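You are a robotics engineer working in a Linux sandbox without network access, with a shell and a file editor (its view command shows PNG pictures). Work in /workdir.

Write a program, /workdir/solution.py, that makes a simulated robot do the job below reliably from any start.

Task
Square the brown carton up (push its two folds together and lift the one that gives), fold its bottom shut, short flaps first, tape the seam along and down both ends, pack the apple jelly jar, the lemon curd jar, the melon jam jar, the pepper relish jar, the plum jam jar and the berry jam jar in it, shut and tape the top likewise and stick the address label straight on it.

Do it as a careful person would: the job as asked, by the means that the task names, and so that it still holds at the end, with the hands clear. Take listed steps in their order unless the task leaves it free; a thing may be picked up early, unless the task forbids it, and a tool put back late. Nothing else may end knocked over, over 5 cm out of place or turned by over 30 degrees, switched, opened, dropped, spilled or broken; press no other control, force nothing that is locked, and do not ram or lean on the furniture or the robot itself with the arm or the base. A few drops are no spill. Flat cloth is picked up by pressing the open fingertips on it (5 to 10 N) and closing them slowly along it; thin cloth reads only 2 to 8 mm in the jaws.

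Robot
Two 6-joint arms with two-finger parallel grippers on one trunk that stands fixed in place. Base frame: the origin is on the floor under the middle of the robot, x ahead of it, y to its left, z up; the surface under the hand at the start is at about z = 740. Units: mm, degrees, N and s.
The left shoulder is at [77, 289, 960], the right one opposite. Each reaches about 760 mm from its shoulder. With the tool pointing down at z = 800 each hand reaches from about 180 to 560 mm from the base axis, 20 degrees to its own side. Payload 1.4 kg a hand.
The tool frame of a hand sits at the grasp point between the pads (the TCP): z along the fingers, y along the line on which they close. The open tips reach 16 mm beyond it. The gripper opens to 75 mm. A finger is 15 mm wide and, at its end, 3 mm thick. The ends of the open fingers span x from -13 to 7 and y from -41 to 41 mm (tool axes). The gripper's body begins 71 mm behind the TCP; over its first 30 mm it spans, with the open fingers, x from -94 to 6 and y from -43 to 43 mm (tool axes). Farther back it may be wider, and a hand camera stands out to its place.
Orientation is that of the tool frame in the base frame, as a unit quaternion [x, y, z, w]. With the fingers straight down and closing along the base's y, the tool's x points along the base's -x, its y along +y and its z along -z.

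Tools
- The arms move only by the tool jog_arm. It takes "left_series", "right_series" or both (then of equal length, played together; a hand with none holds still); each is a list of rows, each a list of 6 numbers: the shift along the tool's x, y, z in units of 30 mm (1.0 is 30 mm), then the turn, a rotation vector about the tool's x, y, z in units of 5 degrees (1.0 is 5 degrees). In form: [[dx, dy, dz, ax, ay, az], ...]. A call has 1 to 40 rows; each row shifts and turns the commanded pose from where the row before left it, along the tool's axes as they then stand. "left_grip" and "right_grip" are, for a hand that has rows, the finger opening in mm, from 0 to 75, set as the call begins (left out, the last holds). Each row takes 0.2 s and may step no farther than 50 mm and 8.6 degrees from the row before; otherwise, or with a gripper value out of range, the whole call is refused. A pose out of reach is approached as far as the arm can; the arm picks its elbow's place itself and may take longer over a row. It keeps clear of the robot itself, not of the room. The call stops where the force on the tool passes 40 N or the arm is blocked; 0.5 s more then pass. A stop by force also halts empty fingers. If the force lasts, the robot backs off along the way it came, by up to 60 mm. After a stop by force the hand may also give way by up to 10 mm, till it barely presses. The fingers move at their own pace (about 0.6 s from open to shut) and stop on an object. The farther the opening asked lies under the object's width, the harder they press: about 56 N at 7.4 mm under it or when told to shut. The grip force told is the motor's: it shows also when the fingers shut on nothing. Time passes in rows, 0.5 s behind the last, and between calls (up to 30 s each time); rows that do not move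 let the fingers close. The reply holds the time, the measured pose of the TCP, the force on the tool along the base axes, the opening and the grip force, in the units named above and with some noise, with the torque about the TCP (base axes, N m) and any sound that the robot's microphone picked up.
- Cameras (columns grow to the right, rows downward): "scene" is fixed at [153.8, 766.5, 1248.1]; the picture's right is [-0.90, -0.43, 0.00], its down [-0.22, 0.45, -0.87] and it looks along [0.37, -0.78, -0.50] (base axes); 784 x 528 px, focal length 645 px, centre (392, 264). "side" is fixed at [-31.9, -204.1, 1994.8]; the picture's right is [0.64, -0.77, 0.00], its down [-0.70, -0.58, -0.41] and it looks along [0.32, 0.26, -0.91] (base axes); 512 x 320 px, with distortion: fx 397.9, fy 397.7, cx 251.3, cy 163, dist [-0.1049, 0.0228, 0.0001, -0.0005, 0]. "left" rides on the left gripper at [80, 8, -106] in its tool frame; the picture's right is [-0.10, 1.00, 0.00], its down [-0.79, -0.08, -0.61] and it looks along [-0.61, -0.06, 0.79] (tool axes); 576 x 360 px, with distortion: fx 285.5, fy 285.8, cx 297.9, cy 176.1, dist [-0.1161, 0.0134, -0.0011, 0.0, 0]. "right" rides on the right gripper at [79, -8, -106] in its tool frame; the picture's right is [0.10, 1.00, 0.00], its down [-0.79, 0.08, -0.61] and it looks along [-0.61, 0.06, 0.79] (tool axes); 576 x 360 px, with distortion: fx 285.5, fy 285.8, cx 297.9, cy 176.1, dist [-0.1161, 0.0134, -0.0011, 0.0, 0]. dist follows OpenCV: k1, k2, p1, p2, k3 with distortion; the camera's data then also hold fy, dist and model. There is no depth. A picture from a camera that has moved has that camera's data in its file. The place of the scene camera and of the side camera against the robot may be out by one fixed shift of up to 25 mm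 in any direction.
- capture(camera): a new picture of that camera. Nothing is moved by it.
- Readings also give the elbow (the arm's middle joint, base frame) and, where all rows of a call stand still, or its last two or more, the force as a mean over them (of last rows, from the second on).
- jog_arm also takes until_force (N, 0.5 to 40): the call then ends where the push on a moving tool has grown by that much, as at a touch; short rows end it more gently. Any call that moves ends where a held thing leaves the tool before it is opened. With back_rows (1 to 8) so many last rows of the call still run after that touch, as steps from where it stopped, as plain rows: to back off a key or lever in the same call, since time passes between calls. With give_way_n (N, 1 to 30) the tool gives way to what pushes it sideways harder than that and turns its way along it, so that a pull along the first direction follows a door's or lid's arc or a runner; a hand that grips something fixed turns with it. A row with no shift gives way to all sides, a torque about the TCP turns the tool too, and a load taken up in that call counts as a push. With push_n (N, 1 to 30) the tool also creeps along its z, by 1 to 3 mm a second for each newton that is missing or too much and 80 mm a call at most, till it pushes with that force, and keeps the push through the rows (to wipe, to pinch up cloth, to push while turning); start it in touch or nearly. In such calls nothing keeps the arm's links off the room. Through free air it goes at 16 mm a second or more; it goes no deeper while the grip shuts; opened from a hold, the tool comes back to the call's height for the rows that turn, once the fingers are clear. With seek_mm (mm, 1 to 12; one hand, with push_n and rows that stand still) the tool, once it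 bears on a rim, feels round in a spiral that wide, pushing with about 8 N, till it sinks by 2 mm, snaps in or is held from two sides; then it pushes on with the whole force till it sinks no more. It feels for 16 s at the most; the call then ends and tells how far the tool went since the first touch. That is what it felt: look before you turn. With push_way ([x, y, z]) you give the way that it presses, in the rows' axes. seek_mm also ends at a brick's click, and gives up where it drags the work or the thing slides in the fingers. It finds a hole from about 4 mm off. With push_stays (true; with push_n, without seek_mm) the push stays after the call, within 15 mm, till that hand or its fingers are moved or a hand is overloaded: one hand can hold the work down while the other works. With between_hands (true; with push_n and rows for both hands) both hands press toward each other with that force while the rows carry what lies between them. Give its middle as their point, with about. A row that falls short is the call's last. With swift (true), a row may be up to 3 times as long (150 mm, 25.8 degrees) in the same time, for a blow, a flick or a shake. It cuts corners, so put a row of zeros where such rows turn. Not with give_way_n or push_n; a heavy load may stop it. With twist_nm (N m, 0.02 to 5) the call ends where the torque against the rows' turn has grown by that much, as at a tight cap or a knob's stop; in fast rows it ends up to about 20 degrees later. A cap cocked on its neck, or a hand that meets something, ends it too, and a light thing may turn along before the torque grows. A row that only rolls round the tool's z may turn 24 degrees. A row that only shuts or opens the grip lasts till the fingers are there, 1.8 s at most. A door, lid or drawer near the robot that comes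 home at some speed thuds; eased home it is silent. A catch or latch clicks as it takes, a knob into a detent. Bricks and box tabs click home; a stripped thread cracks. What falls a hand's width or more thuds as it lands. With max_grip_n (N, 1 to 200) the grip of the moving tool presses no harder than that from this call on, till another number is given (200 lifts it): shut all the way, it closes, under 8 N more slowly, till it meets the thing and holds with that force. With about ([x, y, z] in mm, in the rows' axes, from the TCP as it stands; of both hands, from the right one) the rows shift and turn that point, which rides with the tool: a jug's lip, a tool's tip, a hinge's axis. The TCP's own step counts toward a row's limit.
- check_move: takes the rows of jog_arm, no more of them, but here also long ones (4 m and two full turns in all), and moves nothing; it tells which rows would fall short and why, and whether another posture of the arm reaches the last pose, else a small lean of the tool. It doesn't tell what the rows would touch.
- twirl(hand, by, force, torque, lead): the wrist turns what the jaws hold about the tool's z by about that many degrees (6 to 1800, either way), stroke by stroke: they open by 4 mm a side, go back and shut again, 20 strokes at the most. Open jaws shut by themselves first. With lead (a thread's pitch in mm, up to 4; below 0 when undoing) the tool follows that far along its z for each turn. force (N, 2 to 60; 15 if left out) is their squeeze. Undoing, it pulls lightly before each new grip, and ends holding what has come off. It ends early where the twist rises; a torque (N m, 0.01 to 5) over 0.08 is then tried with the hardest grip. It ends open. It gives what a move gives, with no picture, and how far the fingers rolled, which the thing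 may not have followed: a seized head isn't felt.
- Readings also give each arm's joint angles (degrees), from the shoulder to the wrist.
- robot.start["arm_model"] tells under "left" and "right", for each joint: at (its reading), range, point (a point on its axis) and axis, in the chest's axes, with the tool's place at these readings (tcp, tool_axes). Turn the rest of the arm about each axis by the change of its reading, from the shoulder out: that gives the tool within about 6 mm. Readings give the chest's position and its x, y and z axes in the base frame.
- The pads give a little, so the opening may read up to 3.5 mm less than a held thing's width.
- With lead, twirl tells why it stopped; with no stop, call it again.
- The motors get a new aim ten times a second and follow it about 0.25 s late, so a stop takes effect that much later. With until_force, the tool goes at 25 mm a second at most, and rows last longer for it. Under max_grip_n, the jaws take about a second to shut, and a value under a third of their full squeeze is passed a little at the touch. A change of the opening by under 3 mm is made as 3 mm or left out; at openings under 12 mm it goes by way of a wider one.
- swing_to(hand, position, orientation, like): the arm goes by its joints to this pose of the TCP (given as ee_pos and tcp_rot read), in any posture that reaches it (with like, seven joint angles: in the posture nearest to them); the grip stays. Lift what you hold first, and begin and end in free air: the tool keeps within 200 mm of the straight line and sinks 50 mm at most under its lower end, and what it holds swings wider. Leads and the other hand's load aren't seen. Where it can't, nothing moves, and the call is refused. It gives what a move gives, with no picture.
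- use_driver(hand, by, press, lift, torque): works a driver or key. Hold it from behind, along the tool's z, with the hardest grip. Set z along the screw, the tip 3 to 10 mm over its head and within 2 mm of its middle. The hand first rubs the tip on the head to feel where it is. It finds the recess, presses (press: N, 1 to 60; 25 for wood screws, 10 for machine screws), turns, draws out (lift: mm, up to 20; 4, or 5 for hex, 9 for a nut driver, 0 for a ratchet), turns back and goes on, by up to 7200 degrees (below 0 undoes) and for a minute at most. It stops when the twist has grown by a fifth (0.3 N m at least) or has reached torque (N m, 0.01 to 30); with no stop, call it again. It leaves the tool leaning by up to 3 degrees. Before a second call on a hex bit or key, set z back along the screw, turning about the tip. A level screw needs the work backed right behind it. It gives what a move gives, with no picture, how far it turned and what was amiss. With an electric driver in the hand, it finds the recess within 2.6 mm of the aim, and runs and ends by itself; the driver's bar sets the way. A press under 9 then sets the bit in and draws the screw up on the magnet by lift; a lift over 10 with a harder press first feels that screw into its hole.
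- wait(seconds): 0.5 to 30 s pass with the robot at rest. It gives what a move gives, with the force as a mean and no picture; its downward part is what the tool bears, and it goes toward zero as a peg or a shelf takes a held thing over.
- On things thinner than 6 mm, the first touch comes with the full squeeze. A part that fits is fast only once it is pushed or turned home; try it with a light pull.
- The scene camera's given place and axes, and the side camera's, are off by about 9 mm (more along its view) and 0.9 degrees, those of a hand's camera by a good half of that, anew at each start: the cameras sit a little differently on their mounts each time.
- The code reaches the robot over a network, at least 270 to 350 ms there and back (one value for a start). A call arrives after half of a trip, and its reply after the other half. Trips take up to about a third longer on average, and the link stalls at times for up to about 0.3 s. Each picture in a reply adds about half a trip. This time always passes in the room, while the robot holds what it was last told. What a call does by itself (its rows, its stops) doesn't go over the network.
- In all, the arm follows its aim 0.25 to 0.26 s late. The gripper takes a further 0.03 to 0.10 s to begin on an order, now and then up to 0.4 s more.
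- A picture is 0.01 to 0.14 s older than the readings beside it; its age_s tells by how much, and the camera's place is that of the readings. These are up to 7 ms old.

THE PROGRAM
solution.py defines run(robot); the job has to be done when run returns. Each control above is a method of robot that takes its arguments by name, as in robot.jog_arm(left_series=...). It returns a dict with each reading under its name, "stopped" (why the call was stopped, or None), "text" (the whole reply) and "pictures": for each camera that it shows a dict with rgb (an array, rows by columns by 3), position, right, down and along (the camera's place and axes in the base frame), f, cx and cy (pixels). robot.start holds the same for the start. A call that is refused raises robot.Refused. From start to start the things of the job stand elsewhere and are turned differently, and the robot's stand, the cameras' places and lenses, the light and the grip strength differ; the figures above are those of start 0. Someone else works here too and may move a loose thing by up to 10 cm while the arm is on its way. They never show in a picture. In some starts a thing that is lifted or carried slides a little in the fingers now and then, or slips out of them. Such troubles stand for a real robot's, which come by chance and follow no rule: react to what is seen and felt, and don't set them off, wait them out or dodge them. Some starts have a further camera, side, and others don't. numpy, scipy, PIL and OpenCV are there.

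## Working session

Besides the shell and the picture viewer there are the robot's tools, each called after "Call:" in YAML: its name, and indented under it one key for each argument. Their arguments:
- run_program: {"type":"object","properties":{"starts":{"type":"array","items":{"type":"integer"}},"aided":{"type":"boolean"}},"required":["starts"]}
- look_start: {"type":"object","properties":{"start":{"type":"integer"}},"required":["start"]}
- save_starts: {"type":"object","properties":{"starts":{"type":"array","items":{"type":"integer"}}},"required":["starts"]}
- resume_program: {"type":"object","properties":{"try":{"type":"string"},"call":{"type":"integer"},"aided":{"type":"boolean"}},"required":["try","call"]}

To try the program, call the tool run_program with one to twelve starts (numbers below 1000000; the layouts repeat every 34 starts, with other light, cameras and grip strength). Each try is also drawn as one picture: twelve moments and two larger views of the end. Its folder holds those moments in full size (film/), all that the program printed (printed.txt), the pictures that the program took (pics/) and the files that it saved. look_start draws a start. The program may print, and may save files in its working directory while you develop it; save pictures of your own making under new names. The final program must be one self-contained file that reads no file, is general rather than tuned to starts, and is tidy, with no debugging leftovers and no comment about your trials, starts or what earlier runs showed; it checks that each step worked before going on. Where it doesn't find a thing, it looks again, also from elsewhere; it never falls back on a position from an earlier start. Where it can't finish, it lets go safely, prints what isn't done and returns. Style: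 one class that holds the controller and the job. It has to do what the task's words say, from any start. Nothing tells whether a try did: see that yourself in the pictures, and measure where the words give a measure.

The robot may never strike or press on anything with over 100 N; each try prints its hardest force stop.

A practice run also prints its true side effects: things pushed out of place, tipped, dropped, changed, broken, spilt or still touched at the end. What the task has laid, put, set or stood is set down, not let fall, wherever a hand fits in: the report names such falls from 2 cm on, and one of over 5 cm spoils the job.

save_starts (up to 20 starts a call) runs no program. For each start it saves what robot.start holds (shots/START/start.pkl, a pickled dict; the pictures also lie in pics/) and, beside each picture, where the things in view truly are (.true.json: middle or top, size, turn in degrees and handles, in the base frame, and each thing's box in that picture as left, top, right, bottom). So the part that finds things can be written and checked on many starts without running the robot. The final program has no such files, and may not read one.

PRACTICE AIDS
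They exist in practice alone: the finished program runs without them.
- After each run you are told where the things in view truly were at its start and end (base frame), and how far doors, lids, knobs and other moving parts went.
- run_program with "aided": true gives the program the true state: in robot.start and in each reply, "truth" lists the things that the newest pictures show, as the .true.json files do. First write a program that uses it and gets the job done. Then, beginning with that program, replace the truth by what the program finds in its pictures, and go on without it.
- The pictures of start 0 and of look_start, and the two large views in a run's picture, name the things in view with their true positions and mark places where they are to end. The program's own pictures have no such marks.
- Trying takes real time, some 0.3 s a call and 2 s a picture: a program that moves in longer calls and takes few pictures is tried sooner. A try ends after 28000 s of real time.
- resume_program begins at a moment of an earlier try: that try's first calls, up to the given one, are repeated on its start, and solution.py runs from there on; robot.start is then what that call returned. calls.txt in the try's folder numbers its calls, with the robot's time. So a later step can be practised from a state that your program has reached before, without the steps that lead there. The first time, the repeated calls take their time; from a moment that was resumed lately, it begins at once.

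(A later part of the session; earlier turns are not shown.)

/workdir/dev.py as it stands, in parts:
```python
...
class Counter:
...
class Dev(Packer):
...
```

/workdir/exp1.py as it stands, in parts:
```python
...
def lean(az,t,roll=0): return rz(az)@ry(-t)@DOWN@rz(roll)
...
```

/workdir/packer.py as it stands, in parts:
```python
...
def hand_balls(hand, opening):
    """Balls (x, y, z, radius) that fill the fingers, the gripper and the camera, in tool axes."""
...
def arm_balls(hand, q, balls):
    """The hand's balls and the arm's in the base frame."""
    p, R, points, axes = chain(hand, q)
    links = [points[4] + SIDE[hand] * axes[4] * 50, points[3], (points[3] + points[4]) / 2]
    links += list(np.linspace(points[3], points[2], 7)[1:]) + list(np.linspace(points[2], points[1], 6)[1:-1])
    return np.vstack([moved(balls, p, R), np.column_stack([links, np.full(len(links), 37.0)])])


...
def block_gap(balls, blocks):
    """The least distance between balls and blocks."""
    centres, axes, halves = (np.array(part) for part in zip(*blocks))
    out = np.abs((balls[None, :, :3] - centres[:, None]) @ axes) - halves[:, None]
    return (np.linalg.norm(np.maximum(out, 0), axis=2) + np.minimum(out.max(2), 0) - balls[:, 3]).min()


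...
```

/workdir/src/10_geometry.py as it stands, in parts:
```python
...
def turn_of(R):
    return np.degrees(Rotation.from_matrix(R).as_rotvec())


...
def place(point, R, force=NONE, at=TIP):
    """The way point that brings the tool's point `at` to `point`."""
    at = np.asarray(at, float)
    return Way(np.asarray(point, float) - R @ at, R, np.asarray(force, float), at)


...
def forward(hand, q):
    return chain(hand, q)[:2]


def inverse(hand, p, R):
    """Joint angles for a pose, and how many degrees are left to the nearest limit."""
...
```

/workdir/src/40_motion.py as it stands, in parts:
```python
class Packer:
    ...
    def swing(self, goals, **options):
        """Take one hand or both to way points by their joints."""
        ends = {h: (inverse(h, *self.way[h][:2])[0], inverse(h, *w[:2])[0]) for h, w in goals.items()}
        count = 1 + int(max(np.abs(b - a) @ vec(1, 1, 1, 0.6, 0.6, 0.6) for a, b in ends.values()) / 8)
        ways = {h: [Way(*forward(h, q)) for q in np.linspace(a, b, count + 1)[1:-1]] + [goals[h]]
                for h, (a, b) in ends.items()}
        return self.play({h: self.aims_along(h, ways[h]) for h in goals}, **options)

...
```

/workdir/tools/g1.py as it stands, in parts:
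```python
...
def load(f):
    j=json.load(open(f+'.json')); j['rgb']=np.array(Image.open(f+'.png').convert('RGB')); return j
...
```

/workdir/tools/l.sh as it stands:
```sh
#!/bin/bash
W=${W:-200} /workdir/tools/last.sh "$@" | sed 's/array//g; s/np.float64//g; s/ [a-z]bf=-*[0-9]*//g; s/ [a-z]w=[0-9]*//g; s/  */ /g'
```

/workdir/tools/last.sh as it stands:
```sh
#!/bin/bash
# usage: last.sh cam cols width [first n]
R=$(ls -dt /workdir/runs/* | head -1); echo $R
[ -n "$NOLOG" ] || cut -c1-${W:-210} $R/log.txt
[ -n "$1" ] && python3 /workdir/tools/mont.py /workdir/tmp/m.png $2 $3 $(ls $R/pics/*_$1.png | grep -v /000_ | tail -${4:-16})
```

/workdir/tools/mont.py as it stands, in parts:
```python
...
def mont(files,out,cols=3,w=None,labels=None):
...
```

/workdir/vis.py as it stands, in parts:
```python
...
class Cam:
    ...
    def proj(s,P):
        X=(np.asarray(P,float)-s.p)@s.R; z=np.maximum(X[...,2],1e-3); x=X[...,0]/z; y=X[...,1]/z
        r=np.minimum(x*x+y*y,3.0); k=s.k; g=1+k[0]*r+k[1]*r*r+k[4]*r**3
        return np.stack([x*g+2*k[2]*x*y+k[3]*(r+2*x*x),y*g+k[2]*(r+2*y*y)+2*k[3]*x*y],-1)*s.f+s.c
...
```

```bash
cd /workdir; tools/l.sh right 3 500 9 | sed 's/root=.*tilt=[0-9]*//'
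```

```text
/workdir/runs/080_start0
resumed 071_start0/moved drift [([ 0.1, 0. , -0.1]), ([-0.1, 0. , -0.2])]
T look  btf=-1 ftf=-0 ltf=-0 rtf=1
pick [ 556. -376. 761.] 40 60 17
jar 49.8
T low  btf=-1 ltf=-2
 tcp [-72.2 -23.1 811.5] F [ 0.1 -0.5 1.7] jar [-71.6 -31.6 802. ] 14 True box [2.6 1.3 0.4]
T down  btf=-1 ltf=-1
 tcp [-68.3 -28. 784. ] F [ 0.7 0.5 -1.2] jar [-65.9 -33.1 774. ] 15 True box [-0.9 2.1 0.5]
T out  btf=-1 ftf=-0 ltf=-2 rtf=1
 tcp [-54.3 0.6 955.9] F [-0.1 -0.6 1.3] jar [-66.3 -31.8 769. ] 1 True box [-1.2 2.7 0.1]
TIME 38.62259602546692
pick [ 454. -405. 761.] 40 60 17
jar 50.2
T low  ftf=-0 ltf=-2
 tcp [-72.1 27.1 811.6] F [-0.1 -0.3 1.8] jar [-67.3 34.8 803. ] 18 True box [-4.2 2.3 0.4]
T down  ftf=-0 ltf=-2
 tcp [-70.5 27.8 784.9] F [ 0.6 0.7 -1.8] jar [-66.3 34.6 775. ] 18 True box [-4. 2.3 0.5]
T out  btf=-1 ftf=-0 ltf=-2 rtf=1
 tcp [-53.7 -2.3 958.3] F [-0.2 -1.1 1.6] jar [-65.3 35.8 770. ] 1 True box [-4.2 2.3 -0.2]
TIME 41.10127878189087
T 10  btf=-1 ftf=-0 rtf=-4
[-0.3 -1. 0.5]
T 30  btf=-1 ftf=-0 rtf=-6
[-0.3 -1.4 -1.1]
T 60  btf=-1 ftf=-0 rtf=-5
[-0.2 -1.2 -0.1]
T 80  btf=-1 ftf=-0 rtf=-6
[-0.3 -1.8 -2.1]
T 95  btf=-1 ftf=-0 rtf=-4
[ 0.2 -1. -0.6]
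T 105  btf=-1 ftf=-0 rtf=-4
[-0. -0.9 -0. ]
T bent  btf=-1 ftf=-0 ltf=-1 rtf=-2
MARK bent call 606 t 1062.9
pick [ 355. -401. 761.] 5 60 15
jar 49.8
T low  btf=-1 ftf=-0 rtf=-2
 tcp [ 67.9 -25.8 808.9] F [ 0.3 -0.4 2.2] jar [ 67.6 -30. 803. ] 13 True box [ 0.3 -0.2 0.1]
T down  btf=-1 ftf=-0 rtf=-2
 tcp [ 70.9 -21.7 794.8] F [-0.9 0.5 -7.3] jar [ 72.3 -27. 787. ] 12 True box [ 0.6 -0.3 -0.1]
T out  btf=-1 ftf=-0 ltf=-1 rtf=-1
 tcp [ 31.5 -3.2 962.3] F [ 0.2 -0.4 0.8] jar [ 73.4 -31.2 769. ] 0 True box [-0.1 0.5 -0.3]
TIME 36.94406747817993
pick [ 340. -231. 761.] 5 -50 -19
jar 49.8
T low  ftf=-0 rtf=2
 tcp [ 65. 28.6 811. ] F [ 0.5 -0.3 -1. ] jar [ 75.8 20.8 802. ] 19 True box [11.5 11.8 0.5]
T down  ftf=-0 rtf=2
 tcp [ 62.9 40.7 797. ] F [ 1.8 -0.1 -8. ] jar [ 73.6 34.6 789. ] 22 True box [11.5 11.8 0.5]
T out  btf=-2 ftf=-0 ltf=-1 rtf=1
 tcp [ 31.2 -4.3 959.4] F [ 0.3 -0.3 1.7] jar [ 71.7 46. 769. ] 0 True box [10.9 12. 0.2]
TIME 46.034327268600464
pick [ 234. -181. 761.] 12 140 0
 !! 650 stopped in row 21 (right hand): the arm was blocked (arm near the robot's body); the comma ["right hand out of reach, approached as far as the arm can: row 21 (row 21: the arm would meet the
T ABORT  btf=-2 ltf=-1 rtf=1
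```

View /workdir/tmp/m.png

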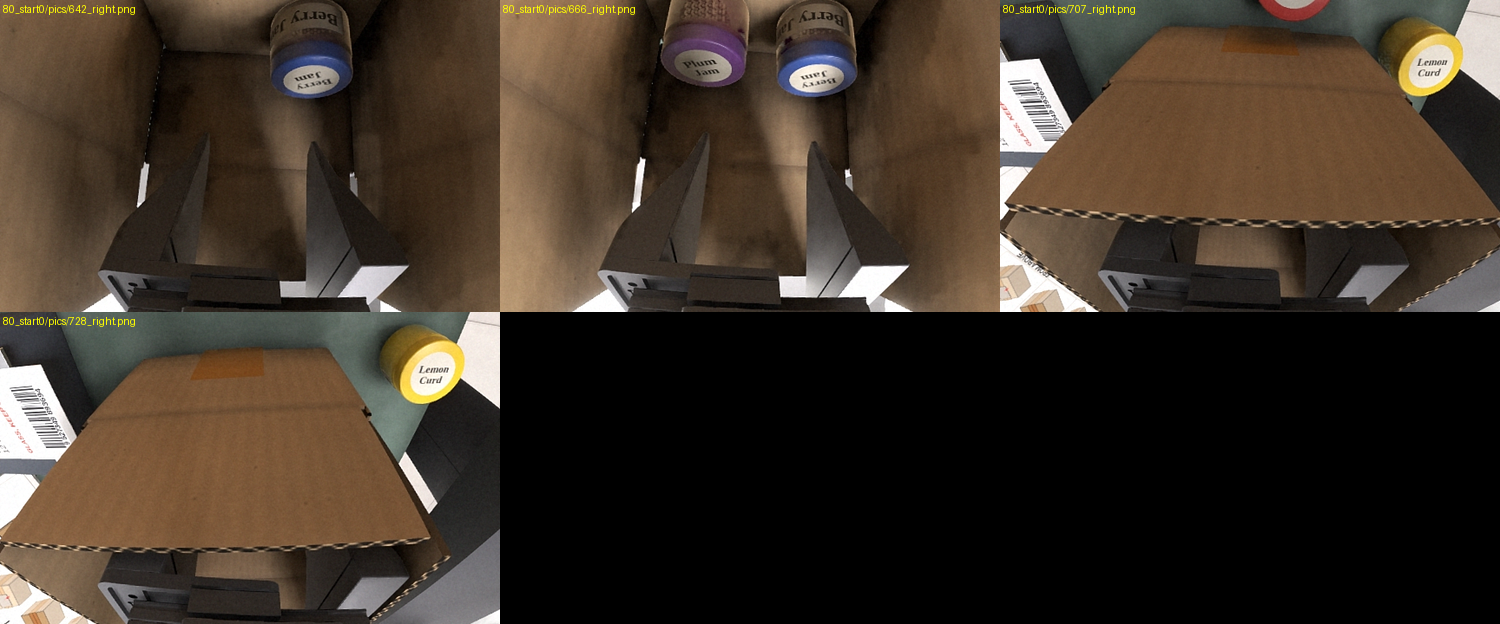

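```bash
cd /workdir
cat > tmp/p2.py <<'E'
import sys,pickle; sys.path.insert(0,'/workdir'); sys.path.insert(0,'/workdir/tools')
from vis import *; from mont import mont
ims=[]
def box(im,c,lo,hi,col):
    P=np.array([[x,y,z] for x in(lo[0],hi[0]) for y in(lo[1],hi[1]) for z in(lo[2],hi[2])],float)
    for i in range(8):
        for b in(1,2,4):
            if not i&b:
                u=c.proj(np.linspace(P[i],P[i|b],12)); cv2.polylines(im,[np.clip(u,-2000,2000).astype(np.int32)],False,col,1)
for s,k in((3,'scene'),(16,'scene'),(27,'scene'),(10,'scene'),(0,'side'),(19,'scene')):
    st=pickle.load(open(f'shots/{s}/start.pkl','rb')); c=Cam(st['pictures'][k]); im=c.rgb.copy()
    box(im,c,(-120,-380,830),(130,380,890),(255,0,255)); ims.append(im)
mont(ims,'tmp/m.png',3,640)
E
python3 tmp/p2.py
```

```text
(no output)
```

View /workdir/tmp/m.png

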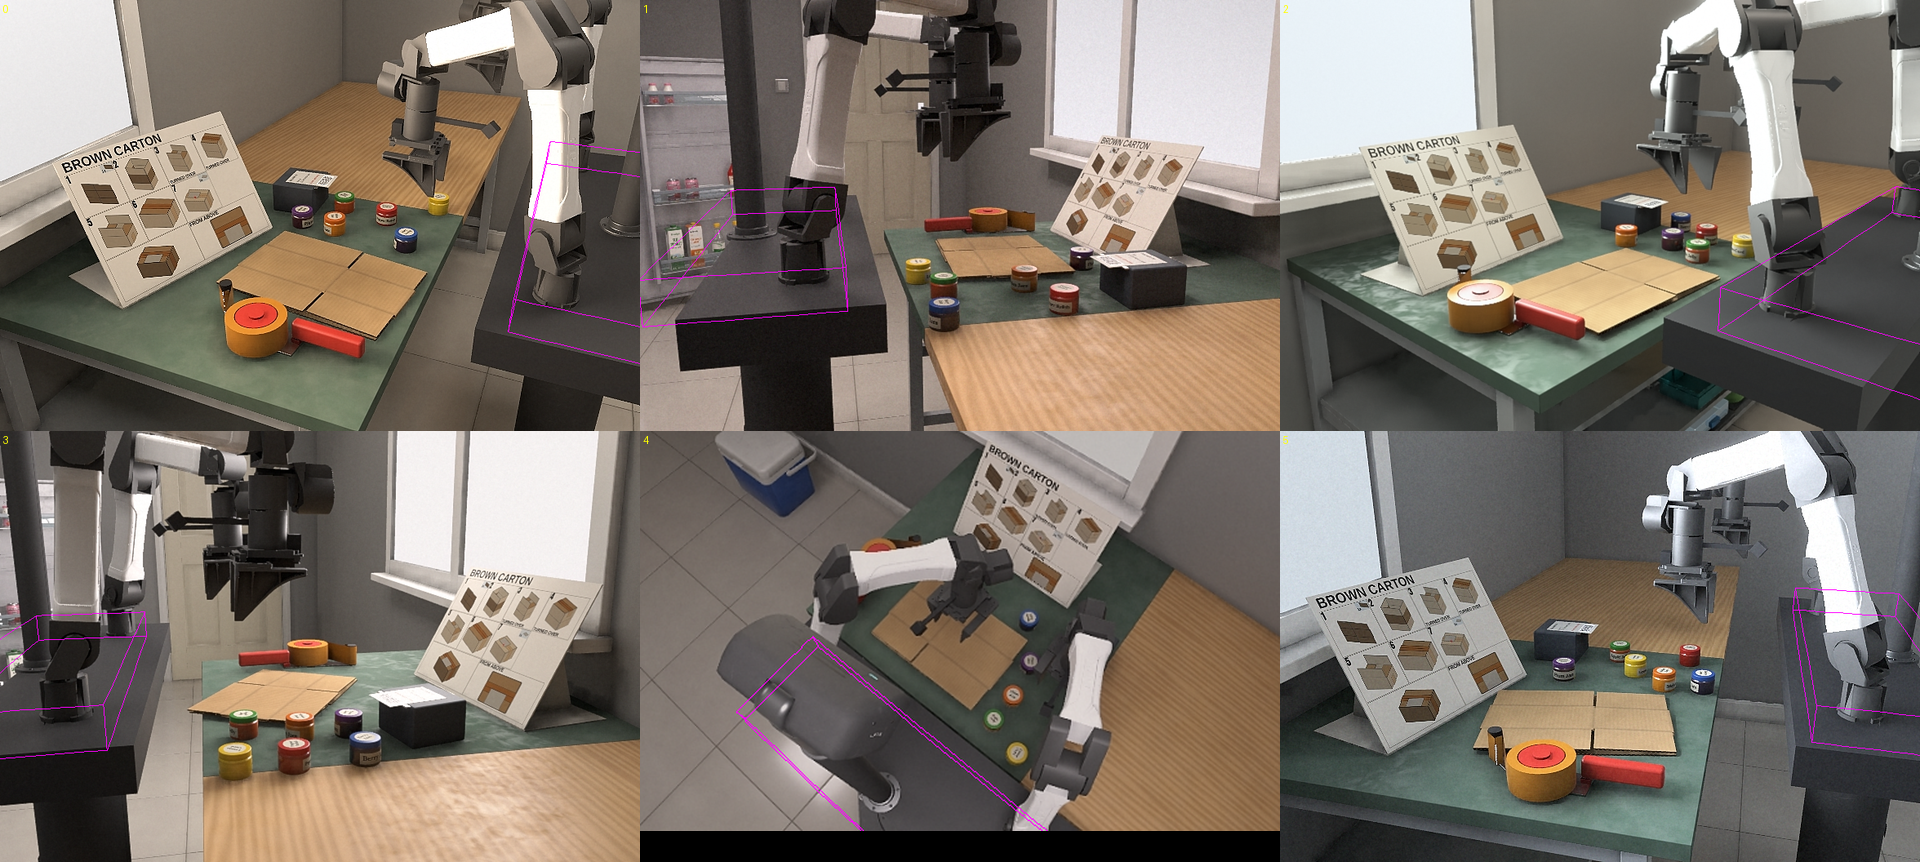

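```bash
cd /workdir; cat > solution.py <<'E'
import sys,time; sys.path.insert(0,'/workdir')
from exp1 import *
@safe
def run(robot):
    d=Dev(robot); rng=np.random.default_rng(0); out=[]
    d.swing({L:place([330,420,1000],DOWN),R:place([380,-300,1000],DOWN)})
    p0,R0=forward(R,d.aim[R])
    while len(out)<420:
        P=vec(rng.uniform(200,420),rng.uniform(-560,120),rng.uniform(770,1050)); O=lean(rng.uniform(-90,120),rng.uniform(0,85),rng.uniform(-110,110))
        q,m=inverse(R,P,O)
        if m<6: continue
        B=arm_balls(R,q,hand_balls(R,75))[:-7]
        if not 60<(B[:,0]-B[:,3]).min()<210 or (B[:,2]-B[:,3]).min()<745: continue
        r=robot.check_move(right_series=[np.r_[R0.T@(P-p0)/30,turn_of(R0.T@O)/5].tolist()])
        out.append((q,r['text']))
    pickle.dump(out,open('probe.pkl','wb'))
E
```

```text
(no output)
```

Call:
run_program:
  starts: [0]
  aided: true

```text
start 0: the program ran to its end; ended at 164 s after 421 calls; force stops 0; side effects: none; picture: runs/081_start0/film.png
truly, at the start (base frame, mm): brown carton middle [380.0, 230.0, 742.0], turned -90.0 degrees; apple jelly jar middle [265.0, -85.0, 761.0], turned -99.0 degrees; brown carton inside top [335.0, 230.0, 818.0], turned -90.0 degrees; lemon curd jar middle [234.0, -181.0, 761.0], turned -174.0 degrees; melon jam jar middle [347.0, -85.0, 761.0], turned -81.0 degrees; pepper relish jar middle [356.0, -225.0, 761.0], turned -9.0 degrees; plum jam jar middle [450.0, -66.0, 761.0], turned -143.0 degrees; berry jam jar middle [552.0, 11.0, 761.0], turned 52.0 degrees; address label middle [550.0, -160.0, 815.0], turned -90.0 degrees; brown carton back bottom flap middle [291.0, 80.0, 751.0], turned to 0.0 degrees (shut 90.0, open 0.0); brown carton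 back wall middle [380.0, 80.0, 751.0], turned to 178.0 degrees (shut 90.0, open 0.0); brown carton right bottom flap middle [295.0, 50.0, 744.0], turned to -0.0 degrees (shut 90.0, open 0.0); brown carton right wall middle [380.0, 50.0, 744.0], turned to 2.0 degrees (shut 90.0, open 0.0); brown carton front bottom flap middle [291.0, 230.0, 742.0], turned to 0.0 degrees (shut 90.0, open 0.0); brown carton back top flap middle [469.0, 80.0, 751.0], turned to 0.0 degrees (shut 90.0, open 0.0); brown carton left bottom flap middle [295.0, 260.0, 748.0], turned to 0.0 degrees (shut 90.0, open 0.0)
truly, at the end (base frame, mm): brown carton middle [380.0, 230.0, 742.0], turned -90.0 degrees; apple jelly jar middle [265.0, -85.0, 761.0], turned -99.0 degrees; brown carton inside top [335.0, 230.0, 818.0], turned -90.0 degrees; lemon curd jar middle [234.0, -181.0, 761.0], turned -174.0 degrees; melon jam jar middle [347.0, -85.0, 761.0], turned -81.0 degrees; pepper relish jar middle [356.0, -225.0, 761.0], turned -9.0 degrees; plum jam jar middle [450.0, -66.0, 761.0], turned -143.0 degrees; berry jam jar middle [552.0, 11.0, 761.0], turned 52.0 degrees; address label middle [550.0, -160.0, 815.0], turned -90.0 degrees; red tape gun middle [404.0, 452.0, 769.0], turned 5.0 degrees; brown carton left bottom flap middle [295.0, 260.0, 748.0], turned to 0.0 degrees (shut 90.0, open 0.0); brown carton left wall middle [380.0, 260.0, 748.0], turned to 2.0 degrees (shut 90.0, open 0.0); label feeder middle [576.0, -160.0, 777.0], turned -90.0 degrees; brown carton front bottom flap middle [291.0, 230.0, 742.0], turned to 0.0 degrees (shut 90.0, open 0.0); brown carton left top flap middle [465.0, 260.0, 748.0], turned to 0.0 degrees (shut 90.0, open 0.0); brown carton front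 top flap middle [469.0, 230.0, 742.0], turned to 0.0 degrees (shut 90.0, open 0.0)
truly, parts that move: brown carton back bottom flap turns from 90 (shut) to 0 (open) degrees: 0 at the start, 0 to 0 on the way, 0 at the end; brown carton back wall turns from 90 (shut) to 0 (open) degrees: 178 at the start, 178 to 178 on the way, 178 at the end; brown carton right bottom flap turns from 90 (shut) to 0 (open) degrees: -0 at the start, -0 to -0 on the way, -0 at the end; brown carton right wall turns from 90 (shut) to 0 (open) degrees: 2 at the start, 2 to 2 on the way, 2 at the end; brown carton front bottom flap turns from 90 (shut) to 0 (open) degrees: 0 at the start, 0 to 0 on the way, 0 at the end; brown carton back top flap turns from 90 (shut) to 0 (open) degrees: 0 at the start, 0 to 0 on the way, 0 at the end; brown carton left bottom flap turns from 90 (shut) to 0 (open) degrees: 0 at the start, 0 to 0 on the way, 0 at the end; brown carton left wall turns from 90 (shut) to 0 (open) degrees: 2 at the start, 2 to 2 on the way, 2 at the end
```

```bash
cd /workdir; python3 - <<'E'
import sys,glob; sys.path.insert(0,'/workdir')
from exp1 import *
D=pickle.load(open(sorted(glob.glob('runs/*/probe.pkl'))[-1],'rb'))
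import collections
print(collections.Counter(re.sub(r'[-\d.]+','#',t)[:200] for q,t in D).most_common(8))
E
```

```text
[('every row is in reach', 400), ("right hand would fall short: row # (row #: the arm would meet the robot's body; short by # mm and # degrees; no clear posture reaches the last pose from here; it does with the tool turned by [#, #, #]", 17), ("right hand would fall short: row # (row #: the arm would meet the robot's body; short by # mm and # degrees; no clear posture reaches the last pose from here)", 2), ("right hand would fall short: row # (row #: the arm would meet the robot's body; short by # mm and # degrees; another posture of the arm reaches the last pose)", 1)]
```

```bash
cd /workdir; cat > tmp/p3.py <<'E'
import sys,glob; sys.path.insert(0,'/workdir')
from exp1 import *
D=pickle.load(open(sorted(glob.glob('runs/*/probe.pkl'))[-1],'rb'))
Bs=[arm_balls(R,q,hand_balls(R,75))[:-7] for q,t in D]; bad=np.array(['short' in t for q,t in D])
plat=Block(vec(0,0,790),np.eye(3),vec(170,420,40)); base=Block(vec(60,-300,900),np.eye(3),vec(45,45,100))
for (q,t),B,b in zip(D,Bs,bad):
    g=[round(block_gap(B,[k])) for k in (FIXTURES[1],plat,base)]
    if b or min(g)<-5:
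        i=(B[:,0]-B[:,3]).argmin(); print('BAD' if b else 'ok ',g,i,B[i].round(),re.findall(r'short by ([\d.]+)',t))
E
python3 tmp/p3.py | sort | head -70
```

```text
BAD [-11, -6, 166] 34 [ 136.  -89. 1113.   37.] ['23.0']
BAD [-14, -25, 131] 28 [116. -36. 825.  20.] ['55.0']
BAD [-15, 0, 149] 34 [ 132.  -96. 1094.   37.] ['21.0']
BAD [-19, -41, 120] 28 [111.  19. 809.  20.] ['95.0']
BAD [-25, -36, 99] 28 [ 105. -136.  814.   20.] ['54.0']
BAD [-39, 1, 138] 34 [ 108. -140. 1132.   37.] ['32.0']
BAD [-4, -2, 215] 34 [ 143.  -37. 1137.   37.] ['9.0']
BAD [-8, -18, 111] 34 [ 139. -128. 1070.   37.] ['85.0']
BAD [1, -8, 92] 34 [ 148. -138. 1049.   37.] ['26.0']
BAD [105, 6, 52] 28 [ 174. -364.  856.   20.] ['8.0']
BAD [107, -17, -27] 28 [  98. -277.  833.   20.] ['40.0']
BAD [109, 2, -6] 28 [ 119. -294.  852.   20.] ['23.0']
BAD [130, 14, -12] 28 [  95. -353.  873.   20.] ['27.0']
BAD [131, -11, 32] 34 [ 101. -318. 1131.   37.] ['20.0']
BAD [136, 71, 5] 34 [ 136. -325. 1172.   37.] ['5.0']
BAD [162, -44, 36] 28 [ 146. -378.  779.   20.] ['64.0']
BAD [216, -18, 62] 34 [  99. -403. 1110.   37.] ['45.0']
BAD [35, 5, 29] 34 [ 100. -272. 1120.   37.] ['21.0']
BAD [36, 20, 246] 17 [162. 101. 869.  16.] ['14.0']
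BAD [92, -2, 35] 34 [ 125. -317. 1138.   37.] ['6.0']
ok  [-11, 164, 105] 34 [ 107. -209. 1236.   37.] []
ok  [-14, 151, 179] 34 [ 133.  -95. 1142.   37.] []
ok  [-15, 38, 160] 34 [ 132. -118. 1139.   37.] []
ok  [-19, 13, 209] 34 [ 128.  -18. 1061.   37.] []
ok  [-19, 25, 109] 28 [111. -60. 942.  20.] []
ok  [-20, 145, 166] 34 [ 127. -122. 1228.   37.] []
ok  [-21, 130, 122] 28 [ 109. -125. 1058.   20.] []
ok  [-21, 142, 202] 34 [ 126.  -43. 1172.   37.] []
ok  [-21, 172, 206] 34 [ 123. -159. 1223.   37.] []
ok  [-23, -1, 152] 34 [ 124.  -98. 1104.   37.] []
ok  [-25, 127, 115] 28 [ 100. -145. 1079.   20.] []
ok  [-25, 88, 208] 34 [ 122. -105. 1192.   37.] []
ok  [-27, 158, 209] 34 [ 120. -146. 1220.   37.] []
ok  [-27, 190, 194] 34 [ 114. -216. 1241.   37.] []
ok  [-27, 38, 139] 34 [ 120.  -99. 1079.   37.] []
ok  [-28, 22, 172] 28 [102. -41. 882.  20.] []
ok  [-29, 40, 137] 34 [ 116. -155. 1157.   37.] []
ok  [-31, 121, 231] 28 [  99.   20. 1008.   20.] []
ok  [-32, 162, 173] 34 [ 115. -123. 1234.   37.] []
ok  [-6, 142, 149] 28 [ 124. -100. 1102.   20.] []
ok  [-6, 17, 129] 34 [ 138. -164. 1158.   37.] []
ok  [-8, 122, 216] 34 [ 139. -108. 1203.   37.] []
ok  [-8, 23, 79] 34 [ 111. -209. 1127.   37.] []
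```

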